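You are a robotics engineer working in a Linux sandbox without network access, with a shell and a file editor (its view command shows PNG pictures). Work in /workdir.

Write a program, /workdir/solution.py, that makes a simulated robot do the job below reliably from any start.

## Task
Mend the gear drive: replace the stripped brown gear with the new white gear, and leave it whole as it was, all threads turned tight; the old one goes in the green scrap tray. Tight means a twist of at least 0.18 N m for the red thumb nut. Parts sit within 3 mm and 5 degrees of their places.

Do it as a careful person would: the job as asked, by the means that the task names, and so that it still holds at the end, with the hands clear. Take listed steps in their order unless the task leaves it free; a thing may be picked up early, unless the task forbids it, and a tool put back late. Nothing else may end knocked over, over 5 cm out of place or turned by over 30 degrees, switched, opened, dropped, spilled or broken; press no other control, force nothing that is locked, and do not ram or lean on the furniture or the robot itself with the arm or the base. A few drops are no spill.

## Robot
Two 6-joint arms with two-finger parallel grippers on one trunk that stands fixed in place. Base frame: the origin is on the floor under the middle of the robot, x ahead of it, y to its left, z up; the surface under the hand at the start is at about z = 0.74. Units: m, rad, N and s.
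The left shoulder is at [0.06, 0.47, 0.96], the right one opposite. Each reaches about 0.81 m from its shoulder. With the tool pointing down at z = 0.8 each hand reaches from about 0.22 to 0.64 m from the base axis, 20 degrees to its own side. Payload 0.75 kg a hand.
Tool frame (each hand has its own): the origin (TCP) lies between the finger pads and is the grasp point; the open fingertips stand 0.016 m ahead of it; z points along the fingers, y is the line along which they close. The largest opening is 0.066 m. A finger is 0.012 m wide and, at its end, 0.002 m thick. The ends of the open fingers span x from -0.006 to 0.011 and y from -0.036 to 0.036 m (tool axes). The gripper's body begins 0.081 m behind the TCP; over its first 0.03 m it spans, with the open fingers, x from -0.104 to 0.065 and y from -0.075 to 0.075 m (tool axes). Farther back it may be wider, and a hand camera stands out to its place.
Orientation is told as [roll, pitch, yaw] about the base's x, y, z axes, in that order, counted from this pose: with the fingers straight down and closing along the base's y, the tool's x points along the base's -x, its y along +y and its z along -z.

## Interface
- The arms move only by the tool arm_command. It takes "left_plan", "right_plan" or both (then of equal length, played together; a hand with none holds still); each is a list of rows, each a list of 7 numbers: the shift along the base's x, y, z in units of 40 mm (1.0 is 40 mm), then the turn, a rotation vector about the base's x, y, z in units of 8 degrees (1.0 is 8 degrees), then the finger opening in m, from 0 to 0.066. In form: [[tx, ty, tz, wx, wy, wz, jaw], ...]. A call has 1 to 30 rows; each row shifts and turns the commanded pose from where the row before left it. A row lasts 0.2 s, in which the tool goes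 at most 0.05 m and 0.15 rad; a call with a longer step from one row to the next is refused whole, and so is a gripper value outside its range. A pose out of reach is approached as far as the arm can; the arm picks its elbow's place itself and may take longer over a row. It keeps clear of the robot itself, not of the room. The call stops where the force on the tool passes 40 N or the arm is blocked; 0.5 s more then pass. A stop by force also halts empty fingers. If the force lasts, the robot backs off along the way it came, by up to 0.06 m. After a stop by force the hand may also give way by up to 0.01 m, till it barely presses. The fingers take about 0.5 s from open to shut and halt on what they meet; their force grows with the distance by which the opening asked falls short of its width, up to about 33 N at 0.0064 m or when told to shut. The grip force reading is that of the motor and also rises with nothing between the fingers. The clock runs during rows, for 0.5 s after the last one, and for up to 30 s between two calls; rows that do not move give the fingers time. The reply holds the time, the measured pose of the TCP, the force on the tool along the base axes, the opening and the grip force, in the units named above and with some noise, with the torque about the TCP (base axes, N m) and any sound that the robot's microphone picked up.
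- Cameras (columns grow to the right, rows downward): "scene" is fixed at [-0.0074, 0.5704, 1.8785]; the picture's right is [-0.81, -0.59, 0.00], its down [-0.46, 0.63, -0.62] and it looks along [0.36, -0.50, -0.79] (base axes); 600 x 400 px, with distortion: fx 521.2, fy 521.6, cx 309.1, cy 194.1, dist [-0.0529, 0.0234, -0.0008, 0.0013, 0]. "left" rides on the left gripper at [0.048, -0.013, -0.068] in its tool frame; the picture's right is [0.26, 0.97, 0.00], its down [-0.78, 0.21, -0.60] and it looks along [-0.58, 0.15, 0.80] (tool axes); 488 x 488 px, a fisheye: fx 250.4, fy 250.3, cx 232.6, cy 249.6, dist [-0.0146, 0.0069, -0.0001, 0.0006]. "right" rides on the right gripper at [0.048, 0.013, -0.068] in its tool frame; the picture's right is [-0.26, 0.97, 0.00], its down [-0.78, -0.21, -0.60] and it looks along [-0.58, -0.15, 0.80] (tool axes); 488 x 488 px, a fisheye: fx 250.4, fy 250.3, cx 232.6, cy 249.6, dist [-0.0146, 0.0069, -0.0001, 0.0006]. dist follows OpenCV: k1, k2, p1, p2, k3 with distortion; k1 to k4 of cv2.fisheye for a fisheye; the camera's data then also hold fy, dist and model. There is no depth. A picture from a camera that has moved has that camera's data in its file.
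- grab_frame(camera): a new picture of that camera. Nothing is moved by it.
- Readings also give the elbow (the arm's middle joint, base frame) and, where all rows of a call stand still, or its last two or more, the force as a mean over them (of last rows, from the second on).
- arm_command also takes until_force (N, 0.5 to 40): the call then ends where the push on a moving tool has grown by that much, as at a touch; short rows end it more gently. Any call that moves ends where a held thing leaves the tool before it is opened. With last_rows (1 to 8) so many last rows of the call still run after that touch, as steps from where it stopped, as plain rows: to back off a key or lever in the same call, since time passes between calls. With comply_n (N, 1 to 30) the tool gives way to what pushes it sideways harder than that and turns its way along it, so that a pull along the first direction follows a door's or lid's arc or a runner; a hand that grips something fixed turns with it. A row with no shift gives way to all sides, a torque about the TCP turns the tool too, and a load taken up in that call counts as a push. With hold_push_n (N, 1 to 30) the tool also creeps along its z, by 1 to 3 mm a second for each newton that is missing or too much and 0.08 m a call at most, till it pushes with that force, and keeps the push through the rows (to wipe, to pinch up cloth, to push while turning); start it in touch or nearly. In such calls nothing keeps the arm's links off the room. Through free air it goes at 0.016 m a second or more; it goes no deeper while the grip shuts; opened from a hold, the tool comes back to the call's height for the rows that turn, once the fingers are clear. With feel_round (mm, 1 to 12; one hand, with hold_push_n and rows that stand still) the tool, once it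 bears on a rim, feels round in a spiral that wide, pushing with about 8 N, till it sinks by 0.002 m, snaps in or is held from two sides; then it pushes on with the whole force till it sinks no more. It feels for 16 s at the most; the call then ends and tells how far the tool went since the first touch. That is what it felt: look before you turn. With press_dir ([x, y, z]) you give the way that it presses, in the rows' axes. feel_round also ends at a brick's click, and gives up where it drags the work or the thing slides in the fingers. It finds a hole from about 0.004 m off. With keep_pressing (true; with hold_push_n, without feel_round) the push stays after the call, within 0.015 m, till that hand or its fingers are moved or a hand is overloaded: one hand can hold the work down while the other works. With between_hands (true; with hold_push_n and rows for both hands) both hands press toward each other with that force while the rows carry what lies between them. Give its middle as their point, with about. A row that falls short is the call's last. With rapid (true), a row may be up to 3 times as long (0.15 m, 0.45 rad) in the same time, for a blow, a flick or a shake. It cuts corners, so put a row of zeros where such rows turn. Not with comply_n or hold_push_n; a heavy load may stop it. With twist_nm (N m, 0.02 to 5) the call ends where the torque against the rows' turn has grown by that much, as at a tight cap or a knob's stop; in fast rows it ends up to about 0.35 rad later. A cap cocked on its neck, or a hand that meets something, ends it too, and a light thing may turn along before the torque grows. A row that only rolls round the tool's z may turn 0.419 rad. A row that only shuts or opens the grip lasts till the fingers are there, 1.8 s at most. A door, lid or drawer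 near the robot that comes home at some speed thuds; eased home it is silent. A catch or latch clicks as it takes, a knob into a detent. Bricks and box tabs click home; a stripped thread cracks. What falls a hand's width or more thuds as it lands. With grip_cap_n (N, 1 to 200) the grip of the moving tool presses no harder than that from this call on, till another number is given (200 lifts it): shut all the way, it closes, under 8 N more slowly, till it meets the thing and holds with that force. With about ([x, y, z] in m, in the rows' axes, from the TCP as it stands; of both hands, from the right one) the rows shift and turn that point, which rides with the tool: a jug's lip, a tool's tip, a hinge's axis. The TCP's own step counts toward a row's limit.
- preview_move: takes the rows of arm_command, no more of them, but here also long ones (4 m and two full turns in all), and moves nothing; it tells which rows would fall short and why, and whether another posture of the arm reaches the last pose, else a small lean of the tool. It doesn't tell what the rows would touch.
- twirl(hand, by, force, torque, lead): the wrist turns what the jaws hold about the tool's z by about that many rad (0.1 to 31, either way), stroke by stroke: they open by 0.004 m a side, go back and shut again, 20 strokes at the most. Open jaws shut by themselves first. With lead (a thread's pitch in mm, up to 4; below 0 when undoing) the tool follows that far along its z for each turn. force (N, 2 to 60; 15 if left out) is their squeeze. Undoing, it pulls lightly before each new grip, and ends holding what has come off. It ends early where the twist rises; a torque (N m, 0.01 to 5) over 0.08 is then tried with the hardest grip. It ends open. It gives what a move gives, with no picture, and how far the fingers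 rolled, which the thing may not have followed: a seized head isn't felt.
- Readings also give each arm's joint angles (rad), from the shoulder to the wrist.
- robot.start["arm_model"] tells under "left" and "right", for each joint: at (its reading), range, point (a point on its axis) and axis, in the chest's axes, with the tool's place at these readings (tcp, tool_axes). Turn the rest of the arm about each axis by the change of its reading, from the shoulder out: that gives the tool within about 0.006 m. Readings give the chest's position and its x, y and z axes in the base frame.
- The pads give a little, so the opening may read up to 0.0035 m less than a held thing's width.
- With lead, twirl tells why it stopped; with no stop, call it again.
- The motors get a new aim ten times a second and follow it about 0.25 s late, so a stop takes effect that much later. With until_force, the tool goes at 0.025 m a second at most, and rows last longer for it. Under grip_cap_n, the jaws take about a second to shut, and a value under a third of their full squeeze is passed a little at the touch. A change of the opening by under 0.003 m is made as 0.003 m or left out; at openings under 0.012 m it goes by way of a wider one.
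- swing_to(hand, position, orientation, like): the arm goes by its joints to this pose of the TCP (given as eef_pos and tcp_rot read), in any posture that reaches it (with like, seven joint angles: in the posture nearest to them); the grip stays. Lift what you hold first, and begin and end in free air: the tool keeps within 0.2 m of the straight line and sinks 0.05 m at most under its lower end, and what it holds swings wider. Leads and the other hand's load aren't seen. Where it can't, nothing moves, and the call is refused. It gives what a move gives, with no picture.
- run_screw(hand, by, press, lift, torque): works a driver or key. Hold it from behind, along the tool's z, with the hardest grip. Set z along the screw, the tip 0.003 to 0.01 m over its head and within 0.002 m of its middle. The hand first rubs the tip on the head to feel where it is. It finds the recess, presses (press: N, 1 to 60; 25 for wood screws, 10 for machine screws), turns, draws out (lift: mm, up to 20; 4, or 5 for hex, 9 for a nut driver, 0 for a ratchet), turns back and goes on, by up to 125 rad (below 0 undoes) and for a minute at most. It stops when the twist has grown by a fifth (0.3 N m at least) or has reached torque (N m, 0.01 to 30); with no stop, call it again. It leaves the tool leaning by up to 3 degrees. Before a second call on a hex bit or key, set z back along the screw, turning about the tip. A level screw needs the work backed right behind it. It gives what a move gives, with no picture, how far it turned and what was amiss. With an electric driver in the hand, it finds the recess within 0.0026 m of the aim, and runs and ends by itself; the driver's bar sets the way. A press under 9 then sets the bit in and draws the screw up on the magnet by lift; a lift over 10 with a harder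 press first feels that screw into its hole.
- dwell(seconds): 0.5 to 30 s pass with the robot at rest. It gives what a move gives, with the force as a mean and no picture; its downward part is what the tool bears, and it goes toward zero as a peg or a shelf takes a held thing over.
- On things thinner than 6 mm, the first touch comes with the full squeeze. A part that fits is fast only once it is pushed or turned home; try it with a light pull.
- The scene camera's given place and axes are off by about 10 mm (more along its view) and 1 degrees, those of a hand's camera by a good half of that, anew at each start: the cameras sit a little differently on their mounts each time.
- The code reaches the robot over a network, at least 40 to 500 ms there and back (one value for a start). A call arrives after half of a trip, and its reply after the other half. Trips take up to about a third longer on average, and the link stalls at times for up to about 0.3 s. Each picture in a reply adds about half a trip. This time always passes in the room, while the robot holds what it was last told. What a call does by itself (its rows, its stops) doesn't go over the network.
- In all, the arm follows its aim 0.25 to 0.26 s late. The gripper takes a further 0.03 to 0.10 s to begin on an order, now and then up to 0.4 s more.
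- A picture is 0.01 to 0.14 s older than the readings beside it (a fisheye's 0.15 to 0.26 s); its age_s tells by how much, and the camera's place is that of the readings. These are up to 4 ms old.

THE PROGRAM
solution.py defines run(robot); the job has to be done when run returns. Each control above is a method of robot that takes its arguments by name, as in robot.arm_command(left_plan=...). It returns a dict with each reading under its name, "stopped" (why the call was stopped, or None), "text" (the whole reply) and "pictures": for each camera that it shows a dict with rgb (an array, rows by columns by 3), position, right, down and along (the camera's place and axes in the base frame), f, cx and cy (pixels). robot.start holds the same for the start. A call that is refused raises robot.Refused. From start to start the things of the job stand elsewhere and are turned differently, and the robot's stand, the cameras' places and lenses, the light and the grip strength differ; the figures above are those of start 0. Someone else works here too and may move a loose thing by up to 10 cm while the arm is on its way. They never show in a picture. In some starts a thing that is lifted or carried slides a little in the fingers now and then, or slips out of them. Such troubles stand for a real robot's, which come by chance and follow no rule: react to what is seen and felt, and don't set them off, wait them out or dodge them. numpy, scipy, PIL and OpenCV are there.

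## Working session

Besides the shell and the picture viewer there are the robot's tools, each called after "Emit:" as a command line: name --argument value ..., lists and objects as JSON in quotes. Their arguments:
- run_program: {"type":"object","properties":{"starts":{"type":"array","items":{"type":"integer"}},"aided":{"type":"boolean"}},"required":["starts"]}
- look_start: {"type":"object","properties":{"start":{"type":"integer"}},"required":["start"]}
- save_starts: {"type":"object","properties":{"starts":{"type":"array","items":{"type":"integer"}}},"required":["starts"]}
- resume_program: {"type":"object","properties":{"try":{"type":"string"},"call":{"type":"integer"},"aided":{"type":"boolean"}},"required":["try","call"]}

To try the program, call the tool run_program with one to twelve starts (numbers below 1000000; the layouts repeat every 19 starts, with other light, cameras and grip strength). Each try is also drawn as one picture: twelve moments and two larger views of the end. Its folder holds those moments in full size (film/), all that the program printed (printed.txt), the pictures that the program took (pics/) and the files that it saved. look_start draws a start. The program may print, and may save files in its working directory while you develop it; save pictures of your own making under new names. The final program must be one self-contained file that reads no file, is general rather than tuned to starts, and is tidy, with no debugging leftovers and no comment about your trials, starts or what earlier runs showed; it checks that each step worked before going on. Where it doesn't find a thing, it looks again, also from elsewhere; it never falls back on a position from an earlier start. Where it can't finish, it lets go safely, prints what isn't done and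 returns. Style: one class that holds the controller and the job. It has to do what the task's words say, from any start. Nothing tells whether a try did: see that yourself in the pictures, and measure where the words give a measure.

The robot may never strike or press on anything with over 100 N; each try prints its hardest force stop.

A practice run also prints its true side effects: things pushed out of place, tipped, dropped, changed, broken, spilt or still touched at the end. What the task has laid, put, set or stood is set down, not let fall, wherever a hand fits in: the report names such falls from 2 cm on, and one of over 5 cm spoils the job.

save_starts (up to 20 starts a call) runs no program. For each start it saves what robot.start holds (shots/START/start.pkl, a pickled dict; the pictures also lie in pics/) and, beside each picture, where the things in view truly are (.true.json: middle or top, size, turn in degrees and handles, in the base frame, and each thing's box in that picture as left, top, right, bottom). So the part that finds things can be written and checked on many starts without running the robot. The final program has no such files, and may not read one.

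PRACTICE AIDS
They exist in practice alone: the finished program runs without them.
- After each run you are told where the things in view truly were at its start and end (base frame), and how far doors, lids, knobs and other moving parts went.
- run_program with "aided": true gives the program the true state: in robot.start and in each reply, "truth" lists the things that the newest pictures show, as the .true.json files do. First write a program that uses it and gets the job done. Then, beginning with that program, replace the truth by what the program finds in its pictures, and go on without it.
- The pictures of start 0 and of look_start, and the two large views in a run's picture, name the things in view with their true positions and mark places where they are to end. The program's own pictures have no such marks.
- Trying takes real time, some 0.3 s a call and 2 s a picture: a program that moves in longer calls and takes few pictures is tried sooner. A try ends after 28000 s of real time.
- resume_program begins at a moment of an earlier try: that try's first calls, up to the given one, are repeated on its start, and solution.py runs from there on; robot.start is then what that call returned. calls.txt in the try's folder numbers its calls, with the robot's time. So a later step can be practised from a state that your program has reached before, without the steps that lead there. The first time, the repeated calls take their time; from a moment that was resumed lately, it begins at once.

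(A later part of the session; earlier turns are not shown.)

Emit:
run_program --starts '[0]' --aided true

```text
start 0: the program ran to its end; ended at 54 s after 54 calls; force stops 0; side effects: none; picture: runs/002_start0/film.png
truly, at the start (base frame, m): new white gear middle [0.363, 0.094, 0.756], turned 178.0 degrees; black output gear middle [0.424, -0.059, 0.787], turned -90.0 degrees; blue bridge middle [0.424, -0.04, 0.791], turned -90.0 degrees; red thumb nut middle [0.424, -0.059, 0.821], turned -90.0 degrees; stripped brown gear middle [0.424, -0.021, 0.786], turned -90.0 degrees; red magnet coil middle [0.469, -0.195, 0.766], turned 90.0 degrees; dark grey sock middle [0.502, 0.255, 0.744], its own corners (two of the hem, then the upper outer ends) [[0.363, 0.3, 0.745], [0.491, 0.19, 0.745], [0.654, 0.254, 0.746], [0.63, 0.306, 0.747]], the middle of its top edge [0.474, 0.262, 0.741], 100% lying open; green scrap tray middle [0.526, 0.101, 0.752], turned 134.0 degrees; base servo middle [0.469, -0.3, 0.763], turned -90.0 degrees; dark grey sock middle [0.502, 0.365, 0.744], its own corners (two of the hem, then the upper outer ends) [[0.363, 0.41, 0.745], [0.491, 0.3, 0.745], [0.654, 0.364, 0.746], [0.63, 0.416, 0.747]], the middle of its top edge [0.474, 0.372, 0.741], 100% lying open; shoulder servo middle [0.569, -0.25, 0.766], turned -90.0 degrees; brass thumb nut middle [0.449, -0.405, 0.748], turned 90.0 degrees; grey turntable middle [0.569, -0.335, 0.75], turned -90.0 degrees; brass thumb nut middle [0.449, -0.47, 0.748], turned 90.0 degrees
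truly, at the end (base frame, m): new white gear middle [0.363, 0.094, 0.756], turned 178.0 degrees; black output gear middle [0.424, -0.059, 0.787], turned -90.0 degrees; blue bridge middle [0.424, -0.04, 0.791], turned -90.0 degrees; red thumb nut middle [0.424, -0.059, 0.821], turned -90.0 degrees; stripped brown gear middle [0.424, -0.021, 0.786], turned -90.0 degrees; scrap tray top [0.526, 0.101, 0.744], turned 134.0 degrees; green scrap tray middle [0.526, 0.101, 0.752], turned 134.0 degrees; red magnet coil middle [0.469, -0.195, 0.766], turned 90.0 degrees; dark grey sock middle [0.502, 0.255, 0.744], its own corners (two of the hem, then the upper outer ends) [[0.363, 0.3, 0.745], [0.491, 0.19, 0.745], [0.654, 0.254, 0.746], [0.63, 0.306, 0.747]], the middle of its top edge [0.474, 0.262, 0.741], 100% lying open; dark grey sock middle [0.502, 0.365, 0.744], its own corners (two of the hem, then the upper outer ends) [[0.363, 0.41, 0.745], [0.491, 0.3, 0.745], [0.654, 0.364, 0.746], [0.63, 0.416, 0.747]], the middle of its top edge [0.474, 0.372, 0.741], 100% lying open; shoulder servo middle [0.569, -0.25, 0.766], turned -90.0 degrees; base servo middle [0.469, -0.3, 0.763], turned -90.0 degrees; purple screen cloth middle [0.461, 0.576, 0.74], its own corners [[0.338, 0.702, 0.741], [0.334, 0.463, 0.742], [0.575, 0.456, 0.741], [0.58, 0.694, 0.741]], 100% lying open; gear drive leaflet middle [0.804, -0.057, 0.873], turned -86.0 degrees; grey turntable middle [0.569, -0.335, 0.75], turned -90.0 degrees; brass thumb nut middle [0.449, -0.405, 0.748], turned 90.0 degrees
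 0.0661 0.0 None
(0, -0.001, 0) t 17.9 right [0.4011, -0.0404, 0.9172] [-0.002, 0.002, 0.002] F [1.3, 2.2, 1.4] M [-0.09, 0.05, 0.09] g 0.0661 0.0 None
(0, -0.001, 0) t 18.7 right [0.401, -0.0404, 0.9158] [-0.002, 0.004, 0.002] F [5.8, 7.4, 1.8] M [-0.08, 0.1, 0.06] g 0.0661 0.1 None
(0, 0, 0.001) t 19.6 right [0.4009, -0.0405, 0.9157] [-0.002, 0.004, 0.002] F [6.4, 8.0, 2.7] M [0.07, -0.07, -0.01] g 0.0661 0.1 None
(0, 0, 0.001) t 20.4 right [0.4007, -0.0408, 0.9156] [-0.003, 0.005, 0.002] F [5.6, 6.7, 1.3] M [0.1, -0.05, 0.03] g 0.0661 0.1 None
(0, 0, 0.001) t 21.3 right [0.4003, -0.0412, 0.9156] [-0.005, 0.006, 0.002] F [5.2, 6.8, 0.7] M [0.11, -0.02, 0.07] g 0.0661 0.1 None
(0, 0, 0.001) t 22.1 right [0.3995, -0.0422, 0.9155] [-0.009, 0.009, 0.002] F [-0.2, -1.0, -1.7] M [0.08, -0.03, 0.04] g 0.0661 0.1 None
(0, 0, -0.001) t 23.0 right [0.3995, -0.0421, 0.9156] [-0.009, 0.009, 0.002] F [2.6, 4.6, 0.1] M [-0.09, 0.08, 0.03] g 0.0661 0.0 None
(0, 0, -0.001) t 23.8 right [0.3998, -0.0417, 0.9157] [-0.007, 0.007, 0.002] F [3.6, 4.5, 0.2] M [-0.07, 0.1, 0.06] g 0.0661 0.1 None
(0, 0, -0.001) t 24.7 right [0.4, -0.0416, 0.9156] [-0.007, 0.007, 0.002] F [0.3, 1.4, 0.6] M [-0.06, 0.05, -0.01] g 0.0661 0.0 None
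(0, 0, -0.001) t 25.6 right [0.4005, -0.0407, 0.9156] [-0.002, 0.004, 0.001] F [5.1, 5.1, 1.9] M [-0.07, 0.09, 0.01] g 0.0661 0.1 None
(0.424, -0.059, 0.87) t 29.4 right [0.4212, -0.0595, 0.868] [-0.003, 0.004, 0.003] F [-8.1, -9.0, -0.7] M [0.13, -0.03, -0.09] g 0.0661 0.1 None
(0.424, -0.059, 0.86) t 33.0 right [0.4244, -0.0582, 0.8582] [0.007, 0.004, 0.801] F [-0.6, 0.4, 0.9] M [-0.02, 0.1, -0.09] g 0.0661 0.0 None
(0.424, -0.059, 0.86) t 36.5 right [0.4268, -0.0609, 0.8567] [0.005, 0.0, 1.573] F [8.2, 8.0, -2.1] M [-0.04, 0.12, 0.03] g 0.0661 0.0 None
(0.424, -0.04, 0.86) t 41.5 right [0.4204, -0.0362, 0.8475] [-0.014, 0.009, 0.0] F [11.8, 15.9, -1.0] M [-0.13, 0.07, 0.07] g 0.0661 0.1 None
(0.424, -0.04, 0.86) t 45.0 right [0.4237, -0.0375, 0.8605] [0.004, -0.004, -0.808] F [9.1, 12.0, -2.2] M [-0.15, 0.02, 0.09] g 0.0661 0.1 None
(0.424, -0.02, 0.86) t 48.5 right [0.4241, -0.0185, 0.86] [0.002, 0.0, -1.578] F [-1.8, -3.5, 1.3] M [-0.15, 0.03, -0.03] g 0.0661 0.2 None
(0.363, 0.094, 0.86) t 51.5 right [0.3985, 0.0222, 0.8577] [-0.004, 0.009, -0.967] F [-4.9, -7.9, 2.0] M [0.09, -0.09, -0.11] g 0.0661 0.0 None
(0.363, 0.094, 0.8) t 53.6 right [0.3915, 0.0326, 0.8518] [0.012, 0.016, -0.803] F [-0.4, -0.8, 3.2] M [-0.16, 0.01, -0.12] g 0.0661 0.0 None
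```

```bash
cd /workdir; ls -R runs/002_start0 | head -60; cut -c1-420 runs/002_start0/printed.txt | head -90; tail -12 runs/002_start0/calls.txt | cut -c1-300
```

```text
runs/002_start0:
calls.txt
film
film.png
log.pkl
pics
printed.txt
solution.py

runs/002_start0/film:
00_0s.png
01_6s.png
02_11s.png
03_16s.png
04_21s.png
05_27s.png
06_27s.png
07_33s.png
08_40s.png
09_47s.png
10_53s.png
11_54s.png

runs/002_start0/pics:
000_left.json
000_left.png
000_right.json
000_right.png
000_scene.json
000_scene.png
005_right.json
005_right.png
038_right.json
038_right.png
042_right.json
042_right.png
045_right.json
045_right.png
049_right.json
049_right.png
052_right.json
052_right.png
056_right.json
056_right.png
059_right.json
059_right.png
063_right.json
063_right.png
/workdir/runs/002_start0 ['.link', 'solution.py', 'printed.txt', 'pics'] ['Refused', 'start']
dict_keys(['stopped', 'text', 'time_s', 'left_eef_pos', 'left_tcp_rot', 'left_force', 'left_moment', 'left_grip_width', 'left_finger_force', 'left_joint angles', 'left_elbow', 'right_eef_pos', 'right_tcp_rot', 'right_force', 'right_moment', 'right_grip_width', 'right_finger_force', 'right_joint angles', 'right_elbow', 'chest position', 'chest axes', 'truth', 'pictures', 'arm_model'])
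[{'name': 'new white gear', 'centre': [0.363, 0.094, 0.756], 'size': [0.049, 0.049, 0.033], 'yaw': 178.0, 'tilt': 0, 'foot_top_z': [0.74, 0.773]}, {'name': 'black output gear', 'centre': [0.424, -0.059, 0.787], 'size': [0.054, 0.054, 0.035], 'yaw': -90.0, 'tilt': 0, 'foot_top_z': [0.77, 0.805]}, {'name': 'blue bridge', 'centre': [0.424, -0.04, 0.791], 'size': [0.128, 0.03, 0.043], 'yaw': -90.0, 'tilt': 0, 'foot_top_z
time_s: 2.0
left_eef_pos: [0.368, 0.1979, 1.014]
left_tcp_rot: [0.014, 0.017, -0.002]
left_force: [-1.5, 1.1, -0.7]
left_moment: [-0.02, -0.14, 0.03]
left_grip_width: 0.0661
left_finger_force: 0.1
left_joint angles: [0.723, 0.195, 0.0, 1.471, 0.002, 1.497, 0.721]
left_elbow: [0.148, 0.393, 1.243]
right_eef_pos: [0.4004, -0.0451, 0.9175]
right_tcp_rot: [-0.003, 0.005, 0.002]
right_force: [-9.7, -14.2, -2.5]
right_moment: [0.06, -0.02, 0.09]
right_grip_width: 0.0661
right_finger_force: 0.0
right_joint angles: [0.895, 0.744, 0.0, 0.906, 0.002, 1.499, 0.892]
right_elbow: [0.2139, -0.277, 1.141]
right joints allow a turn about the tool's z of: [2.094, -3.84]
chest position: [0.0002, -0.0001, 0.9598]
chest axes: [[1.0, 0.0, 0.0], [0.0, 1.0, 0.0], [0.0, 0.0, 1.0]]
dict_keys(['stopped', 'text', 'time_s', 'left_eef_pos', 'left_tcp_rot', 'left_force', 'left_moment', 'left_grip_width', 'left_finger_force', 'left_joint angles', 'left_elbow', 'right_eef_pos', 'right_tcp_rot', 'right_force', 'right_moment', 'right_grip_width', 'right_finger_force', 'right_joint angles', 'right_elbow', "right joints allow a turn about the tool's z of", 'chest position', 'chest axes', 'truth', 'picture
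 t 2.0 right [0.4004, -0.0451, 0.9175] [-0.003, 0.005, 0.002] F [-9.7, -14.2, -2.5] M [0.06, -0.02, 0.09] g 0.0661 0.0 None
still t 2.9 right [0.4009, -0.0441, 0.9176] [-0.003, 0.005, 0.002] F [-10.2, -12.4, -1.9] M [0.08, -0.05, 0.09] g 0.0661 0.1 None
still t 3.7 right [0.4009, -0.0439, 0.9177] [-0.002, 0.004, 0.002] F [-9.1, -13.6, -1.9] M [0.08, -0.04, 0.11] g 0.0661 0.1 None
still t 4.6 right [0.4009, -0.0438, 0.9177] [-0.002, 0.004, 0.002] F [-8.8, -12.9, -0.9] M [0.07, -0.04, 0.12] g 0.0661 0.0 None
dict_keys(['stopped', 'text', 'taken', 'truth', 'pictures']) taken
(0.001, 0, 0) t 5.6 right [0.4009, -0.0437, 0.9178] [-0.002, 0.004, 0.002] F [-8.3, -11.1, -3.0] M [0.05, -0.01, 0.09] g 0.0661 0.0 None
(0.001, 0, 0) t 6.5 right [0.4009, -0.0436, 0.9171] [-0.003, 0.005, 0.002] F [-10.5, -13.7, -2.1] M [0.1, -0.04, 0.06] g 0.0661 0.0 None
(0.001, 0, 0) t 7.3 right [0.4016, -0.0431, 0.9175] [-0.003, 0.004, 0.002] F [-11.5, -13.0, -1.5] M [0.12, -0.02, 0.04] g 0.0661 0.0 None
(0.001, 0, 0) t 8.2 right [0.4022, -0.0421, 0.9171] [-0.002, 0.004, 0.002] F [-10.4, -13.1, -2.5] M [0.11, -0.05, 0.03] g 0.0661 0.1 None
(-0.001, 0, 0) t 9.1 right [0.4022, -0.042, 0.9171] [-0.002, 0.004, 0.002] F [-3.2, -4.7, 0.0] M [-0.01, 0.03, 0.0] g 0.0661 0.1 None
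(-0.001, 0, 0) t 9.9 right [0.4022, -0.042, 0.9171] [-0.002, 0.004, 0.002] F [-3.2, -4.0, 0.0] M [-0.05, 0.05, 0.05] g 0.0661 0.1 None
(-0.001, 0, 0) t 10.7 right [0.4024, -0.0416, 0.917] [0.0, 0.003, 0.002] F [2.9, 2.2, 1.9] M [-0.07, 0.11, 0.05] g 0.0661 0.0 None
(-0.001, 0, 0) t 11.8 right [0.4017, -0.0422, 0.9144] [-0.004, 0.005, 0.002] F [7.0, 7.3, 1.8] M [-0.08, 0.09, 0.09] g 0.0661 0.0 None
(0, 0.001, 0) t 12.7 right [0.4014, -0.0428, 0.9138] [-0.006, 0.005, 0.002] F [-0.7, -2.2, -0.7] M [0.1, -0.07, 0.05] g 0.0661 0.1 None
(0, 0.001, 0) t 13.6 right [0.4008, -0.0428, 0.9138] [-0.007, 0.007, 0.0] F [-5.2, -8.6, -2.8] M [0.06, -0.02, 0.09] g 0.0661 0.1 None
(0, 0.001, 0) t 14.5 right [0.4006, -0.042, 0.9153] [-0.005, 0.007, 0.0] F [-9.1, -12.1, -3.2] M [0.12, -0.04, 0.12] g 0.0661 0.0 None
(0, 0.001, 0) t 15.3 right [0.401, -0.0409, 0.9172] [-0.002, 0.004, 0.0] F [-9.5, -14.0, -2.1] M [0.12, -0.05, 0.14] g 0.0661 0.0 None
(0, -0.001, 0) t 16.2 right [0.401, -0.0408, 0.9173] [-0.002, 0.004, 0.0] F [-7.5, -10.8, -1.7] M [0.1, -0.03, 0.06] g 0.0661 0.0 None
(0, -0.001, 0) t 17.0 right [0.4012, -0.0404, 0.9173] [-0.002, 0.002, 0.0] F [2.4, 2.1, 0.8] M [-0.08, 0.13, 0.1] g 0.0661 0.0 None
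(0, -0.001, 0) t 17.9 right [0.4011, -0.0404, 0.9172] [-0.002, 0.002, 0.002] F [1.3, 2.2, 1.4] M [-0.09, 0.05, 0.09] g 0.0661 0.0 None
(0, -0.001, 0) t 18.7 right [0.401, -0.0404, 0.9158] [-0.002, 0.004, 0.002] F [5.8, 7.4, 1.8] M [-0.08, 0.1, 0.06] g 0.0661 0.1 None
(0, 0, 0.001) t 19.6 right [0.4009, -0.0405, 0.9157] [-0.002, 0.004, 0.002] F [6.4, 8.0, 2.7] M [0.07, -0.07, -0.01] g 0.0661 0.1 None
(0, 0, 0.001) t 20.4 right [0.4007, -0.0408, 0.9156] [-0.003, 0.005, 0.002] F [5.6, 6.7, 1.3] M [0.1, -0.05, 0.03] g 0.0661 0.1 None
(0, 0, 0.001) t 21.3 right [0.4003, -0.0412, 0.9156] [-0.005, 0.006, 0.002] F [5.2, 6.8, 0.7] M [0.11, -0.02, 0.07] g 0.0661 0.1 None
(0, 0, 0.001) t 22.1 right [0.3995, -0.0422, 0.9155] [-0.009, 0.009, 0.002] F [-0.2, -1.0, -1.7] M [0.08, -0.03, 0.04] g 0.0661 0.1 None
(0, 0, -0.001) t 23.0 right [0.3995, -0.0421, 0.9156] [-0.009, 0.009, 0.002] F [2.6, 4.6, 0.1] M [-0.09, 0.08, 0.03] g 0.0661 0.0 None
(0, 0, -0.001) t 23.8 right [0.3998, -0.0417, 0.9157] [-0.007, 0.007, 0.002] F [3.6, 4.5, 0.2] M [-0.07, 0.1, 0.06] g 0.0661 0.1 None
(0, 0, -0.001) t 24.7 right [0.4, -0.0416, 0.9156] [-0.007, 0.007, 0.002] F [0.3, 1.4, 0.6] M [-0.06, 0.05, -0.01] g 0.0661 0.0 None
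(0, 0, -0.001) t 25.6 right [0.4005, -0.0407, 0.9156] [-0.002, 0.004, 0.001] F [5.1, 5.1, 1.9] M [-0.07, 0.09, 0.01] g 0.0661 0.1 None
(0.424, -0.059, 0.87) t 29.4 right [0.4212, -0.0595, 0.868] [-0.003, 0.004, 0.003] F [-8.1, -9.0, -0.7] M [0.13, -0.03, -0.09] g 0.0661 0.1 None
(0.424, -0.059, 0.86) t 33.0 right [0.4244, -0.0582, 0.8582] [0.007, 0.004, 0.801] F [-0.6, 0.4, 0.9] M [-0.02, 0.1, -0.09] g 0.0661 0.0 None
(0.424, -0.059, 0.86) t 36.5 right [0.4268, -0.0609, 0.8567] [0.005, 0.0, 1.573] F [8.2, 8.0, -2.1] M [-0.04, 0.12, 0.03] g 0.0661 0.0 None
(0.424, -0.04, 0.86) t 41.5 right [0.4204, -0.0362, 0.8475] [-0.014, 0.009, 0.0] F [11.8, 15.9, -1.0] M [-0.13, 0.07, 0.07] g 0.0661 0.1 None
(0.424, -0.04, 0.86) t 45.0 right [0.4237, -0.0375, 0.8605] [0.004, -0.004, -0.808] F [9.1, 12.0, -2.2] M [-0.15, 0.02, 0.09] g 0.0661 0.1 None
(0.424, -0.02, 0.86) t 48.5 right [0.4241, -0.0185, 0.86] [0.002, 0.0, -1.578] F [-1.8, -3.5, 1.3] M [-0.15, 0.03, -0.03] g 0.0661 0.2 None
(0.363, 0.094, 0.86) t 51.5 right [0.3985, 0.0222, 0.8577] [-0.004, 0.009, -0.967] F [-4.9, -7.9, 2.0] M [0.09, -0.09, -0.11] g 0.0661 0.0 None
(0.363, 0.094, 0.8) t 53.6 right [0.3915, 0.0326, 0.8518] [0.012, 0.016, -0.803] F [-0.4, -0.8, 3.2] M [-0.16, 0.01, -0.12] g 0.0661 0.0 None
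43 43.8 s arm_command
44 45.0 s arm_command
45 45.2 s grab_frame
46 47.3 s arm_command
47 48.5 s arm_command
48 48.7 s grab_frame
49 50.6 s arm_command
50 51.5 s arm_command
51 51.6 s grab_frame
52 52.6 s arm_command
53 53.6 s arm_command
54 53.8 s grab_frame
```

View /workdir/runs/002_start0/film.png

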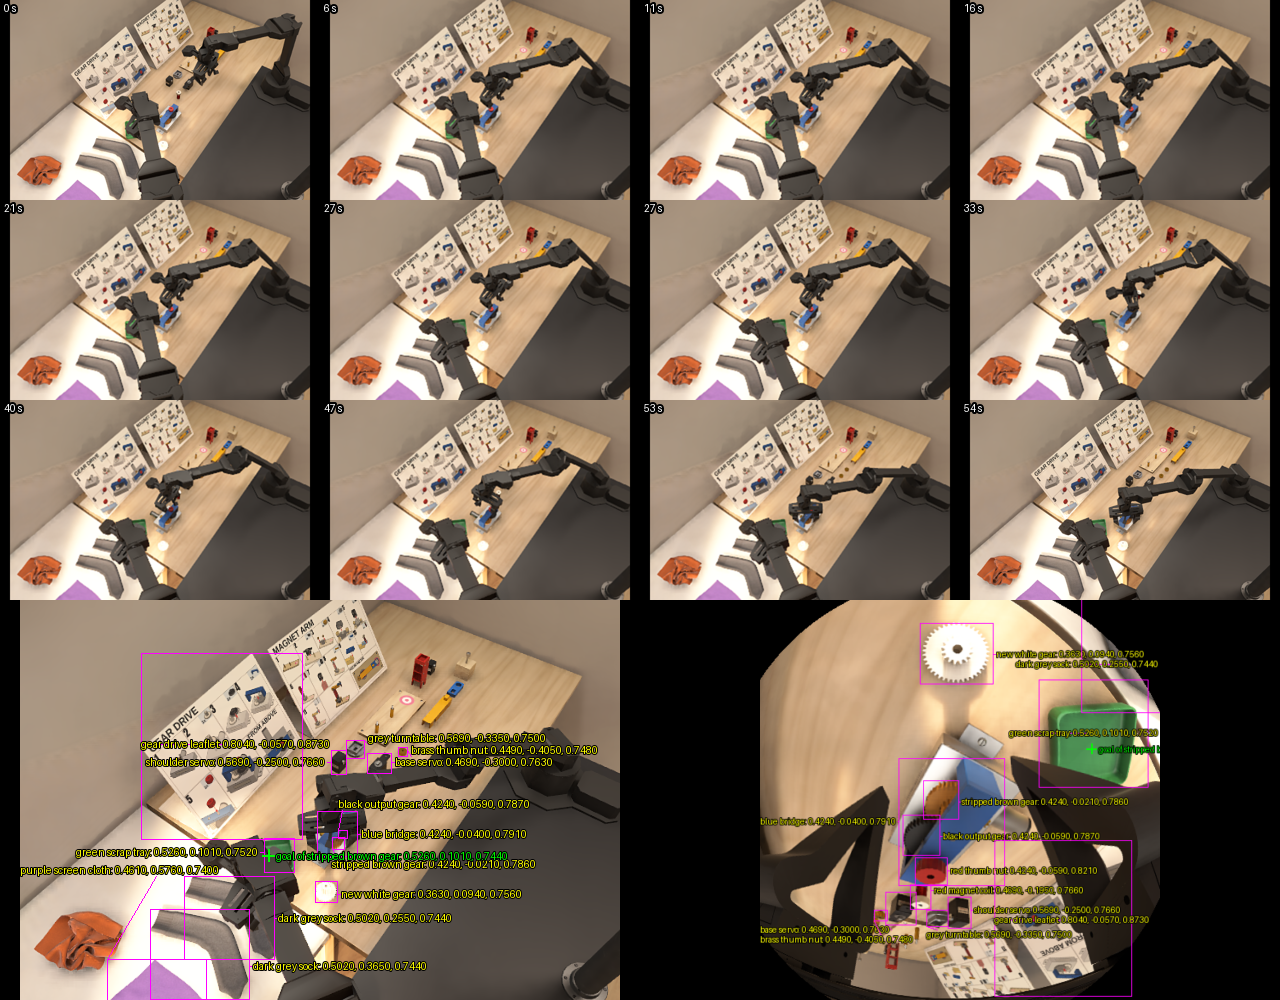

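```bash
cd /workdir; python3 -c "
import cv2,numpy as np
ims=[cv2.imread(f'runs/002_start0/pics/{n:03d}_right.png') for n in [5,38,42,45,49,52,56,63]]
ims=[cv2.resize(i,None,fx=1.6,fy=1.6,interpolation=cv2.INTER_CUBIC) for i in ims]
cv2.imwrite('v/a.png',np.vstack([np.hstack(ims[0:2]),np.hstack(ims[2:4])]))
cv2.imwrite('v/b.png',np.vstack([np.hstack(ims[4:6]),np.hstack(ims[6:8])]))
"
```

```text
(no output)
```

View /workdir/v/a.png

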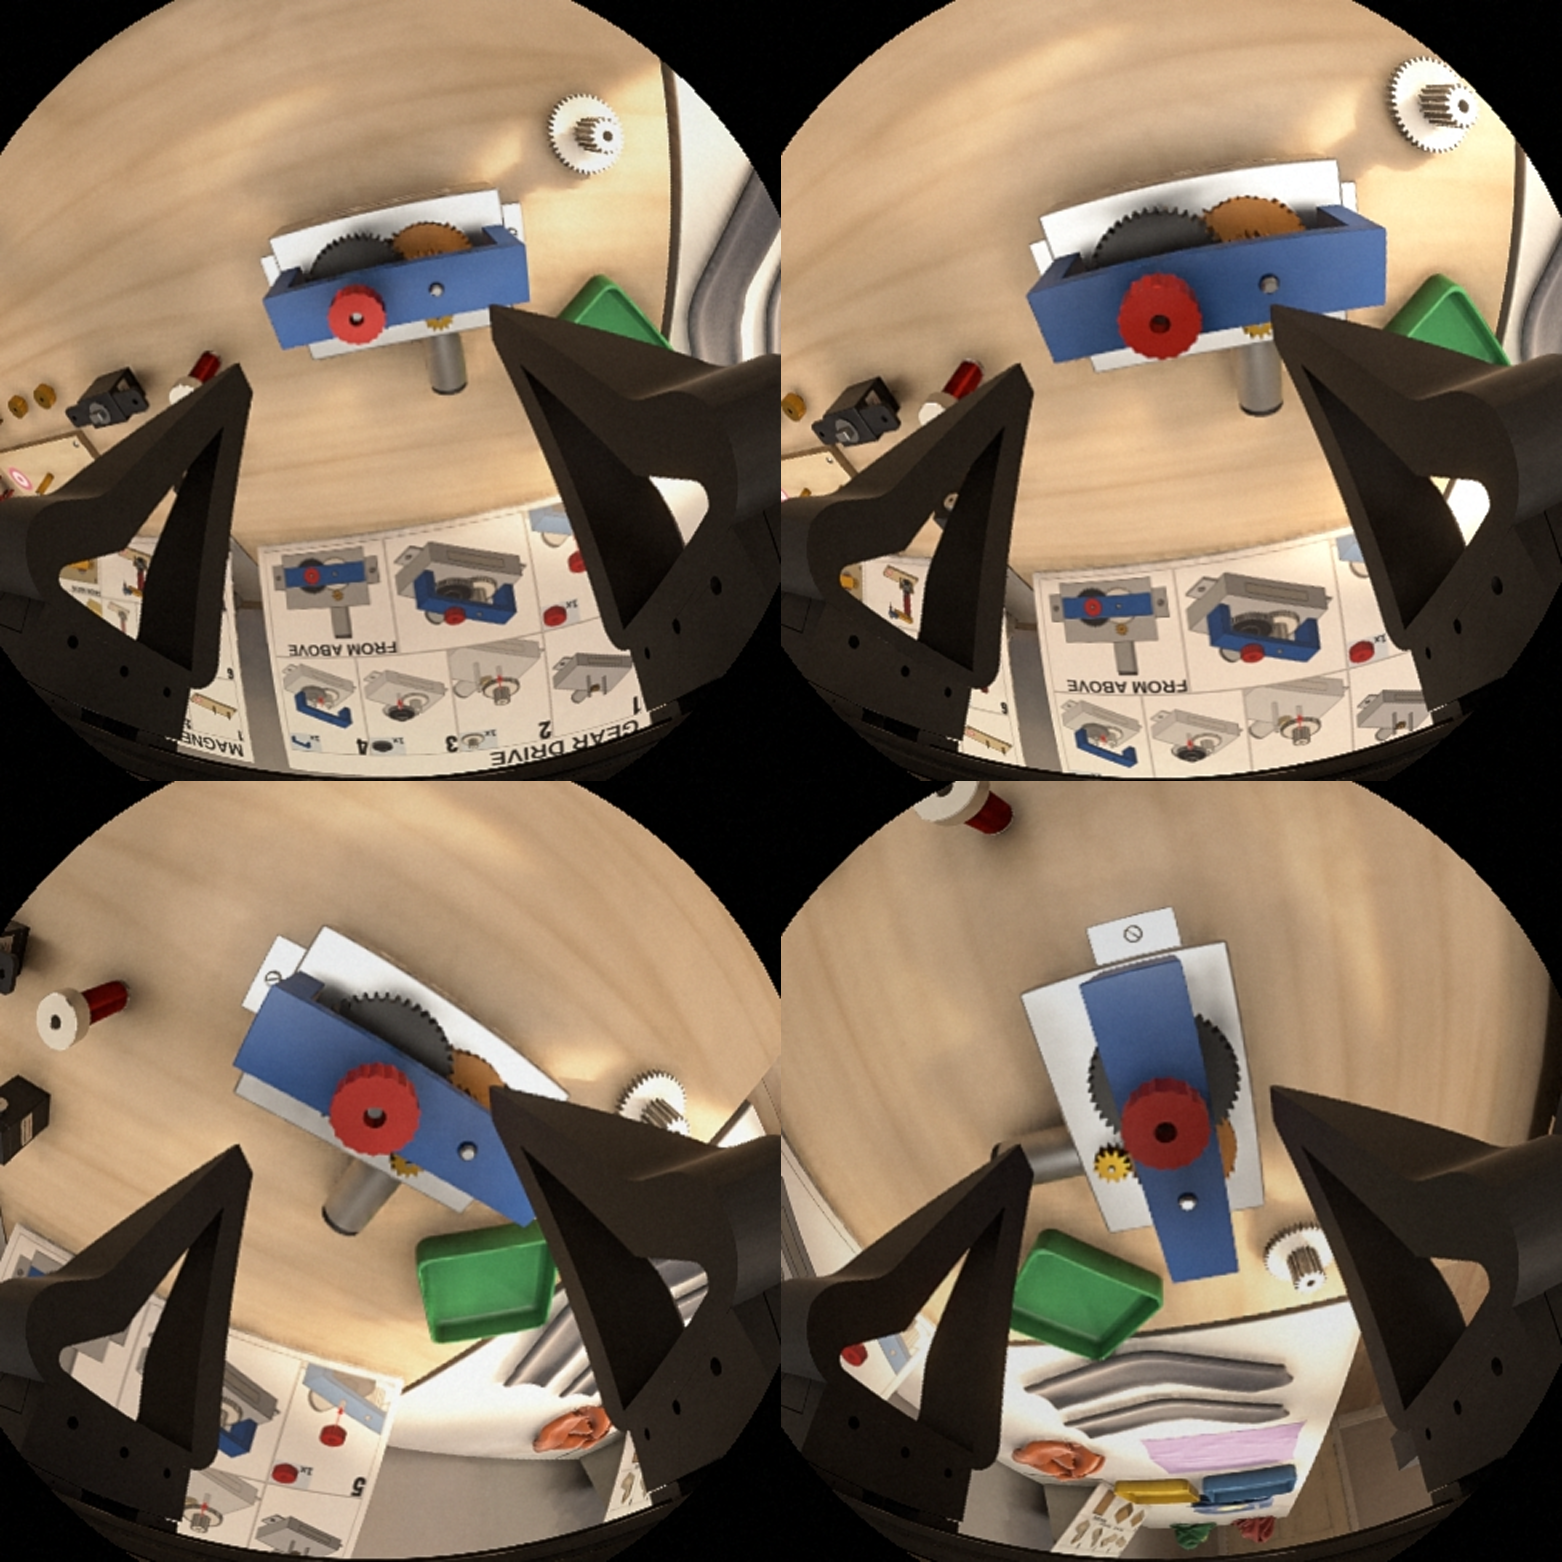

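```bash
cd /workdir; cat > kin.py <<'EOF'
import numpy as np
from scipy.spatial.transform import Rotation as Rot
R0 = np.diag([-1., 1., -1.])
def rv(w): return Rot.from_rotvec(w).as_matrix()
def lg(R): return Rot.from_matrix(R).as_rotvec()
def T_(R, p):
    T=np.eye(4); T[:3,:3]=R; T[:3,3]=p; return T
J6=[0,1,3,4,5,6]
class Arm:
    def __init__(s, start, h):
        m=start['arm_model'][h]; c=np.array(start['chest position'])
        s.at=np.array(m['at'])[J6]; s.pt=np.array(m['point'])[J6]+c
        s.ax=np.array(m['axis'])[J6]; s.ax/=np.linalg.norm(s.ax,axis=1)[:,None]
        s.rng=np.array(m['range'])[J6]
        s.T0=T_(Rot.from_matrix(np.array(m['tool_axes']).T).as_matrix(), np.array(m['tcp'])+c)
    def fk(s,q,jac=False):
        T=np.eye(4); A=[];P=[]
        for a,p,d in zip(s.ax,s.pt,q-s.at):
            A.append(T[:3,:3]@a); P.append(T[:3,:3]@p+T[:3,3])
            R=rv(a*d); T=T@T_(R,p-R@p)
        T=T@s.T0
        if not jac: return T
        A=np.array(A);P=np.array(P)
        return T, np.vstack([np.cross(A,T[:3,3]-P).T, A.T])
    def ik(s,T,q):
        q=q.copy()
        for i in range(40):
            F,J=s.fk(q,True)
            e=np.r_[T[:3,3]-F[:3,3], lg(T[:3,:3]@F[:3,:3].T)]
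            if np.abs(e).max()<1e-7: break
            dq=np.linalg.solve(J.T@J+1e-7*np.eye(6),J.T@e)
            q+=dq*min(1,0.3/np.abs(dq).max()); q=np.clip(q,s.rng[:,0],s.rng[:,1])
        return q, np.abs(e).max()
def pose(r,h): return T_(Rot.from_euler('xyz',r[h+'_tcp_rot']).as_matrix()@R0, r[h+'_eef_pos'])
EOF
cat > exp2.py <<'EOF'
import pickle
def run(robot):
    log=[]
    rng=np.random.default_rng(0)
    for h,p in (('right',[0.40,-0.08,0.90]),('left',[0.40,0.08,0.90])):
        arm=Arm(robot.start,h)
        r=robot.swing_to(hand=h,position=p,orientation=[0,0,0])
        print(r['text'][:200], r['stopped'])
        Tc=T_(R0,p); qc,_=arm.ik(Tc,arm.at)
        def step(dq,tag):
            nonlocal qc,Tc
            qc=qc+dq; T=arm.fk(qc)
            d=T[:3,3]-Tc[:3,3]; w=lg(T[:3,:3]@Tc[:3,:3].T); Tc=T
            row=[float(x) for x in np.r_[d/0.04,np.degrees(w)/8,0.066]]
            r=robot.arm_command(**{h+'_plan':[row,[0,0,0,0,0,0,0.066],[0,0,0,0,0,0,0.066]]})
            log.append((h,tag,qc.copy(),{k:v for k,v in r.items() if k not in('pictures','truth')}))
        step(np.zeros(6),'0')
        for s in [1]*10+[-1]*20+[1]*10:
            step(s*np.array([0.003,0.004,-0.006,0.006,0.006,0.006]),'saw')
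        for i in range(20):
            step(rng.normal(size=6)*0.015,'rnd')
        robot.swing_to(hand=h,position=[0.33,0.3 if h=='left' else -0.3,1.0],orientation=[0,0,0])
    pickle.dump((robot.start,log),open('log.pkl','wb'))
EOF
cat kin.py exp2.py > solution.py
```

```text
(no output)
```

Emit:
run_program --starts '[0,1]'

```text
start 0: the program ran to its end; ended at 160 s after 126 calls; force stops 0; side effects: none; picture: runs/003_start0/film.png
truly, at the start (base frame, m): new white gear middle [0.363, 0.094, 0.756], turned 178.0 degrees; black output gear middle [0.424, -0.059, 0.787], turned -90.0 degrees; blue bridge middle [0.424, -0.04, 0.791], turned -90.0 degrees; red thumb nut middle [0.424, -0.059, 0.821], turned -90.0 degrees; stripped brown gear middle [0.424, -0.021, 0.786], turned -90.0 degrees; red magnet coil middle [0.469, -0.195, 0.766], turned 90.0 degrees; dark grey sock middle [0.502, 0.255, 0.744], its own corners (two of the hem, then the upper outer ends) [[0.363, 0.3, 0.745], [0.491, 0.19, 0.745], [0.654, 0.254, 0.746], [0.63, 0.306, 0.747]], the middle of its top edge [0.474, 0.262, 0.741], 100% lying open; green scrap tray middle [0.526, 0.101, 0.752], turned 134.0 degrees; base servo middle [0.469, -0.3, 0.763], turned -90.0 degrees; dark grey sock middle [0.502, 0.365, 0.744], its own corners (two of the hem, then the upper outer ends) [[0.363, 0.41, 0.745], [0.491, 0.3, 0.745], [0.654, 0.364, 0.746], [0.63, 0.416, 0.747]], the middle of its top edge [0.474, 0.372, 0.741], 100% lying open; shoulder servo middle [0.569, -0.25, 0.766], turned -90.0 degrees; brass thumb nut middle [0.449, -0.405, 0.748], turned 90.0 degrees; grey turntable middle [0.569, -0.335, 0.75], turned -90.0 degrees; brass thumb nut middle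 [0.449, -0.47, 0.748], turned 90.0 degrees
truly, at the end (base frame, m): new white gear middle [0.363, 0.094, 0.756], turned 178.0 degrees; black output gear middle [0.424, -0.059, 0.787], turned -90.0 degrees; blue bridge middle [0.424, -0.04, 0.791], turned -90.0 degrees; red thumb nut middle [0.424, -0.059, 0.821], turned -90.0 degrees; stripped brown gear middle [0.424, -0.021, 0.786], turned -90.0 degrees; scrap tray top [0.526, 0.101, 0.744], turned 134.0 degrees; base servo middle [0.469, -0.3, 0.763], turned -90.0 degrees; red magnet coil middle [0.469, -0.195, 0.766], turned 90.0 degrees; brass thumb nut middle [0.449, -0.405, 0.748], turned 90.0 degrees; dark grey sock middle [0.502, 0.255, 0.744], its own corners (two of the hem, then the upper outer ends) [[0.363, 0.3, 0.745], [0.491, 0.19, 0.745], [0.654, 0.254, 0.746], [0.63, 0.306, 0.747]], the middle of its top edge [0.474, 0.262, 0.741], 100% lying open; dark grey sock middle [0.502, 0.365, 0.744], its own corners (two of the hem, then the upper outer ends) [[0.363, 0.41, 0.745], [0.491, 0.3, 0.745], [0.654, 0.364, 0.746], [0.63, 0.416, 0.747]], the middle of its top edge [0.474, 0.372, 0.741], 100% lying open; brass thumb nut middle [0.449, -0.47, 0.748], turned 90.0 degrees; shoulder servo middle [0.569, -0.25, 0.766], turned -90.0 degrees; grey turntable middle [0.569, -0.335, 0.75], turned -90.0 degrees; green scrap tray middle [0.526, 0.101, 0.752], turned 134.0 degrees; purple screen cloth middle [0.461, 0.576, 0.74], its own corners [[0.338, 0.702, 0.741], [0.334, 0.463, 0.742], [0.575, 0.456, 0.741], [0.58, 0.694, 0.741]], 100% lying open
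time_s: 1.4
left_eef_pos: [0.368, 0.1979, 1.014]
left_tcp_rot: [0.014, 0.017, -0.002]
left_force: [-1.5, 1.0, -0.7]
left_moment: [-0.02, -0.14, 0.03]
left_grip_width: 0.0661
left_finger_force: 0.1
lef None
time_s: 81.4
left_eef_pos: [0.3968, 0.0854, 0.8904]
left_tcp_rot: [0.021, 0.023, -0.003]
left_force: [-7.8, 8.6, 0.0]
left_moment: [0.08, 0.04, -0.1]
left_grip_width: 0.0661
left_finger_force: 0.0
lef None

start 1: the program ran to its end; ended at 150 s after 126 calls; force stops 0; side effects: none; picture: runs/003_start1/film.png
truly, at the start (base frame, m): new white gear middle [0.347, 0.169, 0.756], turned -142.0 degrees; black output gear middle [0.424, -0.009, 0.787], turned -90.0 degrees; blue bridge middle [0.424, 0.01, 0.791], turned -90.0 degrees; red thumb nut middle [0.424, -0.009, 0.821], turned -90.0 degrees; stripped brown gear middle [0.424, 0.029, 0.786], turned -90.0 degrees; scrap tray top [0.556, 0.12, 0.744], turned -115.0 degrees; red magnet coil middle [0.469, -0.145, 0.766], turned 90.0 degrees; base servo middle [0.469, -0.25, 0.763], turned -90.0 degrees; dark grey sock middle [0.502, 0.306, 0.744], its own corners (two of the hem, then the upper outer ends) [[0.363, 0.35, 0.745], [0.491, 0.24, 0.745], [0.654, 0.305, 0.746], [0.63, 0.356, 0.747]], the middle of its top edge [0.474, 0.312, 0.741], 100% lying open; green scrap tray middle [0.556, 0.12, 0.752], turned -115.0 degrees; shoulder servo middle [0.569, -0.2, 0.766], turned -90.0 degrees; dark grey sock middle [0.502, 0.416, 0.744], its own corners (two of the hem, then the upper outer ends) [[0.363, 0.46, 0.745], [0.491, 0.35, 0.745], [0.654, 0.415, 0.746], [0.63, 0.466, 0.747]], the middle of its top edge [0.474, 0.422, 0.741], 100% lying open; brass thumb nut middle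 [0.449, -0.355, 0.748], turned 90.0 degrees; grey turntable middle [0.569, -0.285, 0.75], turned -90.0 degrees; brass thumb nut middle [0.449, -0.42, 0.748], turned 90.0 degrees; gear drive leaflet middle [0.738, 0.0, 0.873], turned -90.0 degrees
truly, at the end (base frame, m): new white gear middle [0.347, 0.169, 0.756], turned -142.0 degrees; black output gear middle [0.424, -0.009, 0.787], turned -90.0 degrees; blue bridge middle [0.424, 0.01, 0.791], turned -90.0 degrees; red thumb nut middle [0.424, -0.009, 0.821], turned -90.0 degrees; stripped brown gear middle [0.424, 0.029, 0.786], turned -90.0 degrees; scrap tray top [0.556, 0.12, 0.744], turned -115.0 degrees; brass thumb nut middle [0.449, -0.355, 0.748], turned 90.0 degrees; base servo middle [0.469, -0.25, 0.763], turned -90.0 degrees; brass thumb nut middle [0.449, -0.42, 0.748], turned 90.0 degrees; dark grey sock middle [0.502, 0.306, 0.744], its own corners (two of the hem, then the upper outer ends) [[0.363, 0.35, 0.745], [0.491, 0.24, 0.745], [0.654, 0.305, 0.746], [0.63, 0.356, 0.747]], the middle of its top edge [0.474, 0.312, 0.741], 100% lying open; red magnet coil middle [0.469, -0.145, 0.766], turned 90.0 degrees; dark grey sock middle [0.502, 0.416, 0.744], its own corners (two of the hem, then the upper outer ends) [[0.363, 0.46, 0.745], [0.491, 0.35, 0.745], [0.654, 0.415, 0.746], [0.63, 0.466, 0.747]], the middle of its top edge [0.474, 0.422, 0.741], 100% lying open; grey turntable middle [0.569, -0.285, 0.75], turned -90.0 degrees; shoulder servo middle [0.569, -0.2, 0.766], turned -90.0 degrees; green scrap tray middle [0.556, 0.12, 0.752], turned -115.0 degrees; purple screen cloth middle [0.461, 0.626, 0.74], its own corners [[0.338, 0.752, 0.741], [0.334, 0.513, 0.742], [0.575, 0.506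, 0.741], [0.579, 0.745, 0.741]], 100% lying open
time_s: 1.1
left_eef_pos: [0.4204, 0.2476, 1.0173]
left_tcp_rot: [0.009, 0.016, -0.002]
left_force: [2.8, -1.9, 1.6]
left_moment: [0.05, -0.02, 0.03]
left_grip_width: 0.066
left_finger_force: 0.0
left None
time_s: 76.0
left_eef_pos: [0.3951, 0.084, 0.8908]
left_tcp_rot: [0.021, 0.021, -0.005]
left_force: [-8.0, 8.8, -0.5]
left_moment: [0.09, 0.03, -0.13]
left_grip_width: 0.066
left_finger_force: 0.1
lef None
```

```bash
cd /workdir; cat > an2.py <<'EOF'
import pickle,sys,numpy as np
from kin import *
import matplotlib; matplotlib.use('Agg'); import matplotlib.pyplot as plt
np.set_printoptions(precision=4,suppress=True,linewidth=150)
fig,ax=plt.subplots(4,6,figsize=(18,10))
k=0
for run in ['003_start0','003_start1']:
    st,log=pickle.load(open(f'runs/{run}/log.pkl','rb'))
    for h in ('right','left'):
        arm=Arm(st,h)
        L=[l for l in log if l[0]==h]
        qc=np.array([l[2] for l in L]); qr=np.array([np.array(l[3][h+'_joint angles'])[J6] for l in L])
        q=np.array([arm.ik(pose(l[3],h),x)[0] for l,x in zip(L,qr)])
        print(h,'ik-read',(q-qr).mean(0),(q-qr).std(0), 'q',q[0])
        tau=np.array([arm.fk(x,True)[1].T@np.r_[l[3][h+'_force'],l[3][h+'_moment']] for l,x in zip(L,q)])
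        e=qc-q
        for j in range(6):
            ax[k,j].plot(e[:,j],'.-'); 
            c=np.polyfit(tau[:,j],e[:,j],1); ax[k,j].plot(np.polyval(c,tau[:,j]),'r.',ms=3); ax[k,j].plot(qc[:,j]-qc[0,j],'g',lw=.5)
            ax[k,j].set_title('K %.1f off %.4f res %.4f'%(1/c[0],c[1],np.std(np.polyval(c,tau[:,j])-e[:,j]))); ax[k,j].grid()
        k+=1
plt.tight_layout(); plt.savefig('v/a.png',dpi=85)
EOF
python3 an2.py
```

```text
Traceback (most recent call last):
  File "/workdir/an2.py", line 3, in <module>
    import matplotlib; matplotlib.use('Agg'); import matplotlib.pyplot as plt
    ^^^^^^^^^^^^^^^^^
ModuleNotFoundError: No module named 'matplotlib'
```

```bash
cd /workdir; pip list 2>/dev/null | head -30; cat > plot.py <<'EOF'
import cv2, numpy as np
COL=[(200,60,0),(0,0,220),(0,150,0),(150,0,150),(0,150,150),(0,0,0)]
def panel(series,title='',w=300,h=220,xs=None,dots=False):
    im=np.full((h,w,3),255,np.uint8)
    allv=np.concatenate([np.asarray(s,float) for s in series]); lo,hi=np.nanmin(allv),np.nanmax(allv)
    if hi-lo<1e-9: hi=lo+1
    Y=lambda v:(h-8-(np.asarray(v)-lo)/(hi-lo)*(h-30))
    if xs is None: xs=[np.arange(len(s)) for s in series]
    ax=np.concatenate(xs); x0,x1=ax.min(),ax.max()
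    if lo<0<hi: cv2.line(im,(0,int(Y(0))),(w,int(Y(0))),(200,200,200))
    for s,x,c in zip(series,xs,COL*5):
        p=np.c_[5+(np.asarray(x)-x0)/(x1-x0+1e-12)*(w-10),Y(s)].astype(np.int32)
        if not dots: cv2.polylines(im,[p],False,c,1,cv2.LINE_AA)
        for q in p: cv2.circle(im,tuple(int(v) for v in q),1,c,-1)
    cv2.putText(im,title,(3,12),0,0.4,(0,0,0),1,cv2.LINE_AA)
    cv2.putText(im,'%.4g'%hi,(3,26),0,0.35,(90,90,90),1,cv2.LINE_AA); cv2.putText(im,'%.4g'%lo,(3,h-3),0,0.35,(90,90,90),1,cv2.LINE_AA)
    cv2.rectangle(im,(0,0),(w-1,h-1),(150,150,150))
    return im
def grid(ims,n,path=None):
    ims=list(ims)
    while len(ims)%n: ims.append(np.zeros_like(ims[0]))
    g=np.vstack([np.hstack(ims[i:i+n]) for i in range(0,len(ims),n)])
    if path: cv2.imwrite(path,g)
    return g
EOF
cat > an2.py <<'EOF'
import pickle,sys,numpy as np
from kin import *
from plot import *
np.set_printoptions(precision=4,suppress=True,linewidth=150)
P=[]
for run in ['003_start0','003_start1']:
    st,log=pickle.load(open(f'runs/{run}/log.pkl','rb'))
    for h in ('right','left'):
        arm=Arm(st,h)
        L=[l for l in log if l[0]==h]
        qc=np.array([l[2] for l in L]); qr=np.array([np.array(l[3][h+'_joint angles'])[J6] for l in L])
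        q=np.array([arm.ik(pose(l[3],h),x)[0] for l,x in zip(L,qr)])
        print(h,'ik-read',(q-qr).mean(0),(q-qr).std(0), 'q',q[0])
        tau=np.array([arm.fk(x,True)[1].T@np.r_[l[3][h+'_force'],l[3][h+'_moment']] for l,x in zip(L,q)])
        e=qc-q
        for j in range(6):
            c=np.polyfit(tau[:,j],e[:,j],1)
            P.append(panel([e[:,j],np.polyval(c,tau[:,j]),qc[:,j]-qc[0,j]],'K %.1f off %.4f res %.4f'%(1/c[0],c[1],np.std(np.polyval(c,tau[:,j])-e[:,j])),w=260))
grid(P,6,'v/a.png')
EOF
python3 an2.py
```

```text
right ik-read [ 0.0005 -0.0003  0.0004 -0.0001  0.      0.0006] [0.0007 0.0008 0.0013 0.0007 0.0011 0.001 ] q [0.858  0.6425 1.1789 0.0042 1.3517 0.8519]
left ik-read [ 0.0001 -0.0011  0.0012  0.0002 -0.0003  0.0002] [0.0007 0.0007 0.0012 0.0009 0.0013 0.0008] q [0.851  0.6403 1.1824 0.0025 1.3489 0.8454]
right ik-read [-0.0001  0.0003 -0.0007  0.0003  0.0007 -0.0001] [0.0006 0.0009 0.0011 0.001  0.0012 0.0009] q [ 0.8547  0.6401  1.1823 -0.001   1.3462  0.8581]
left ik-read [-0.0004 -0.0004 -0.0006 -0.      0.0007 -0.0002] [0.0006 0.0008 0.0013 0.0009 0.0012 0.0011] q [0.8547 0.6402 1.1808 0.0024 1.3478 0.8501]
```

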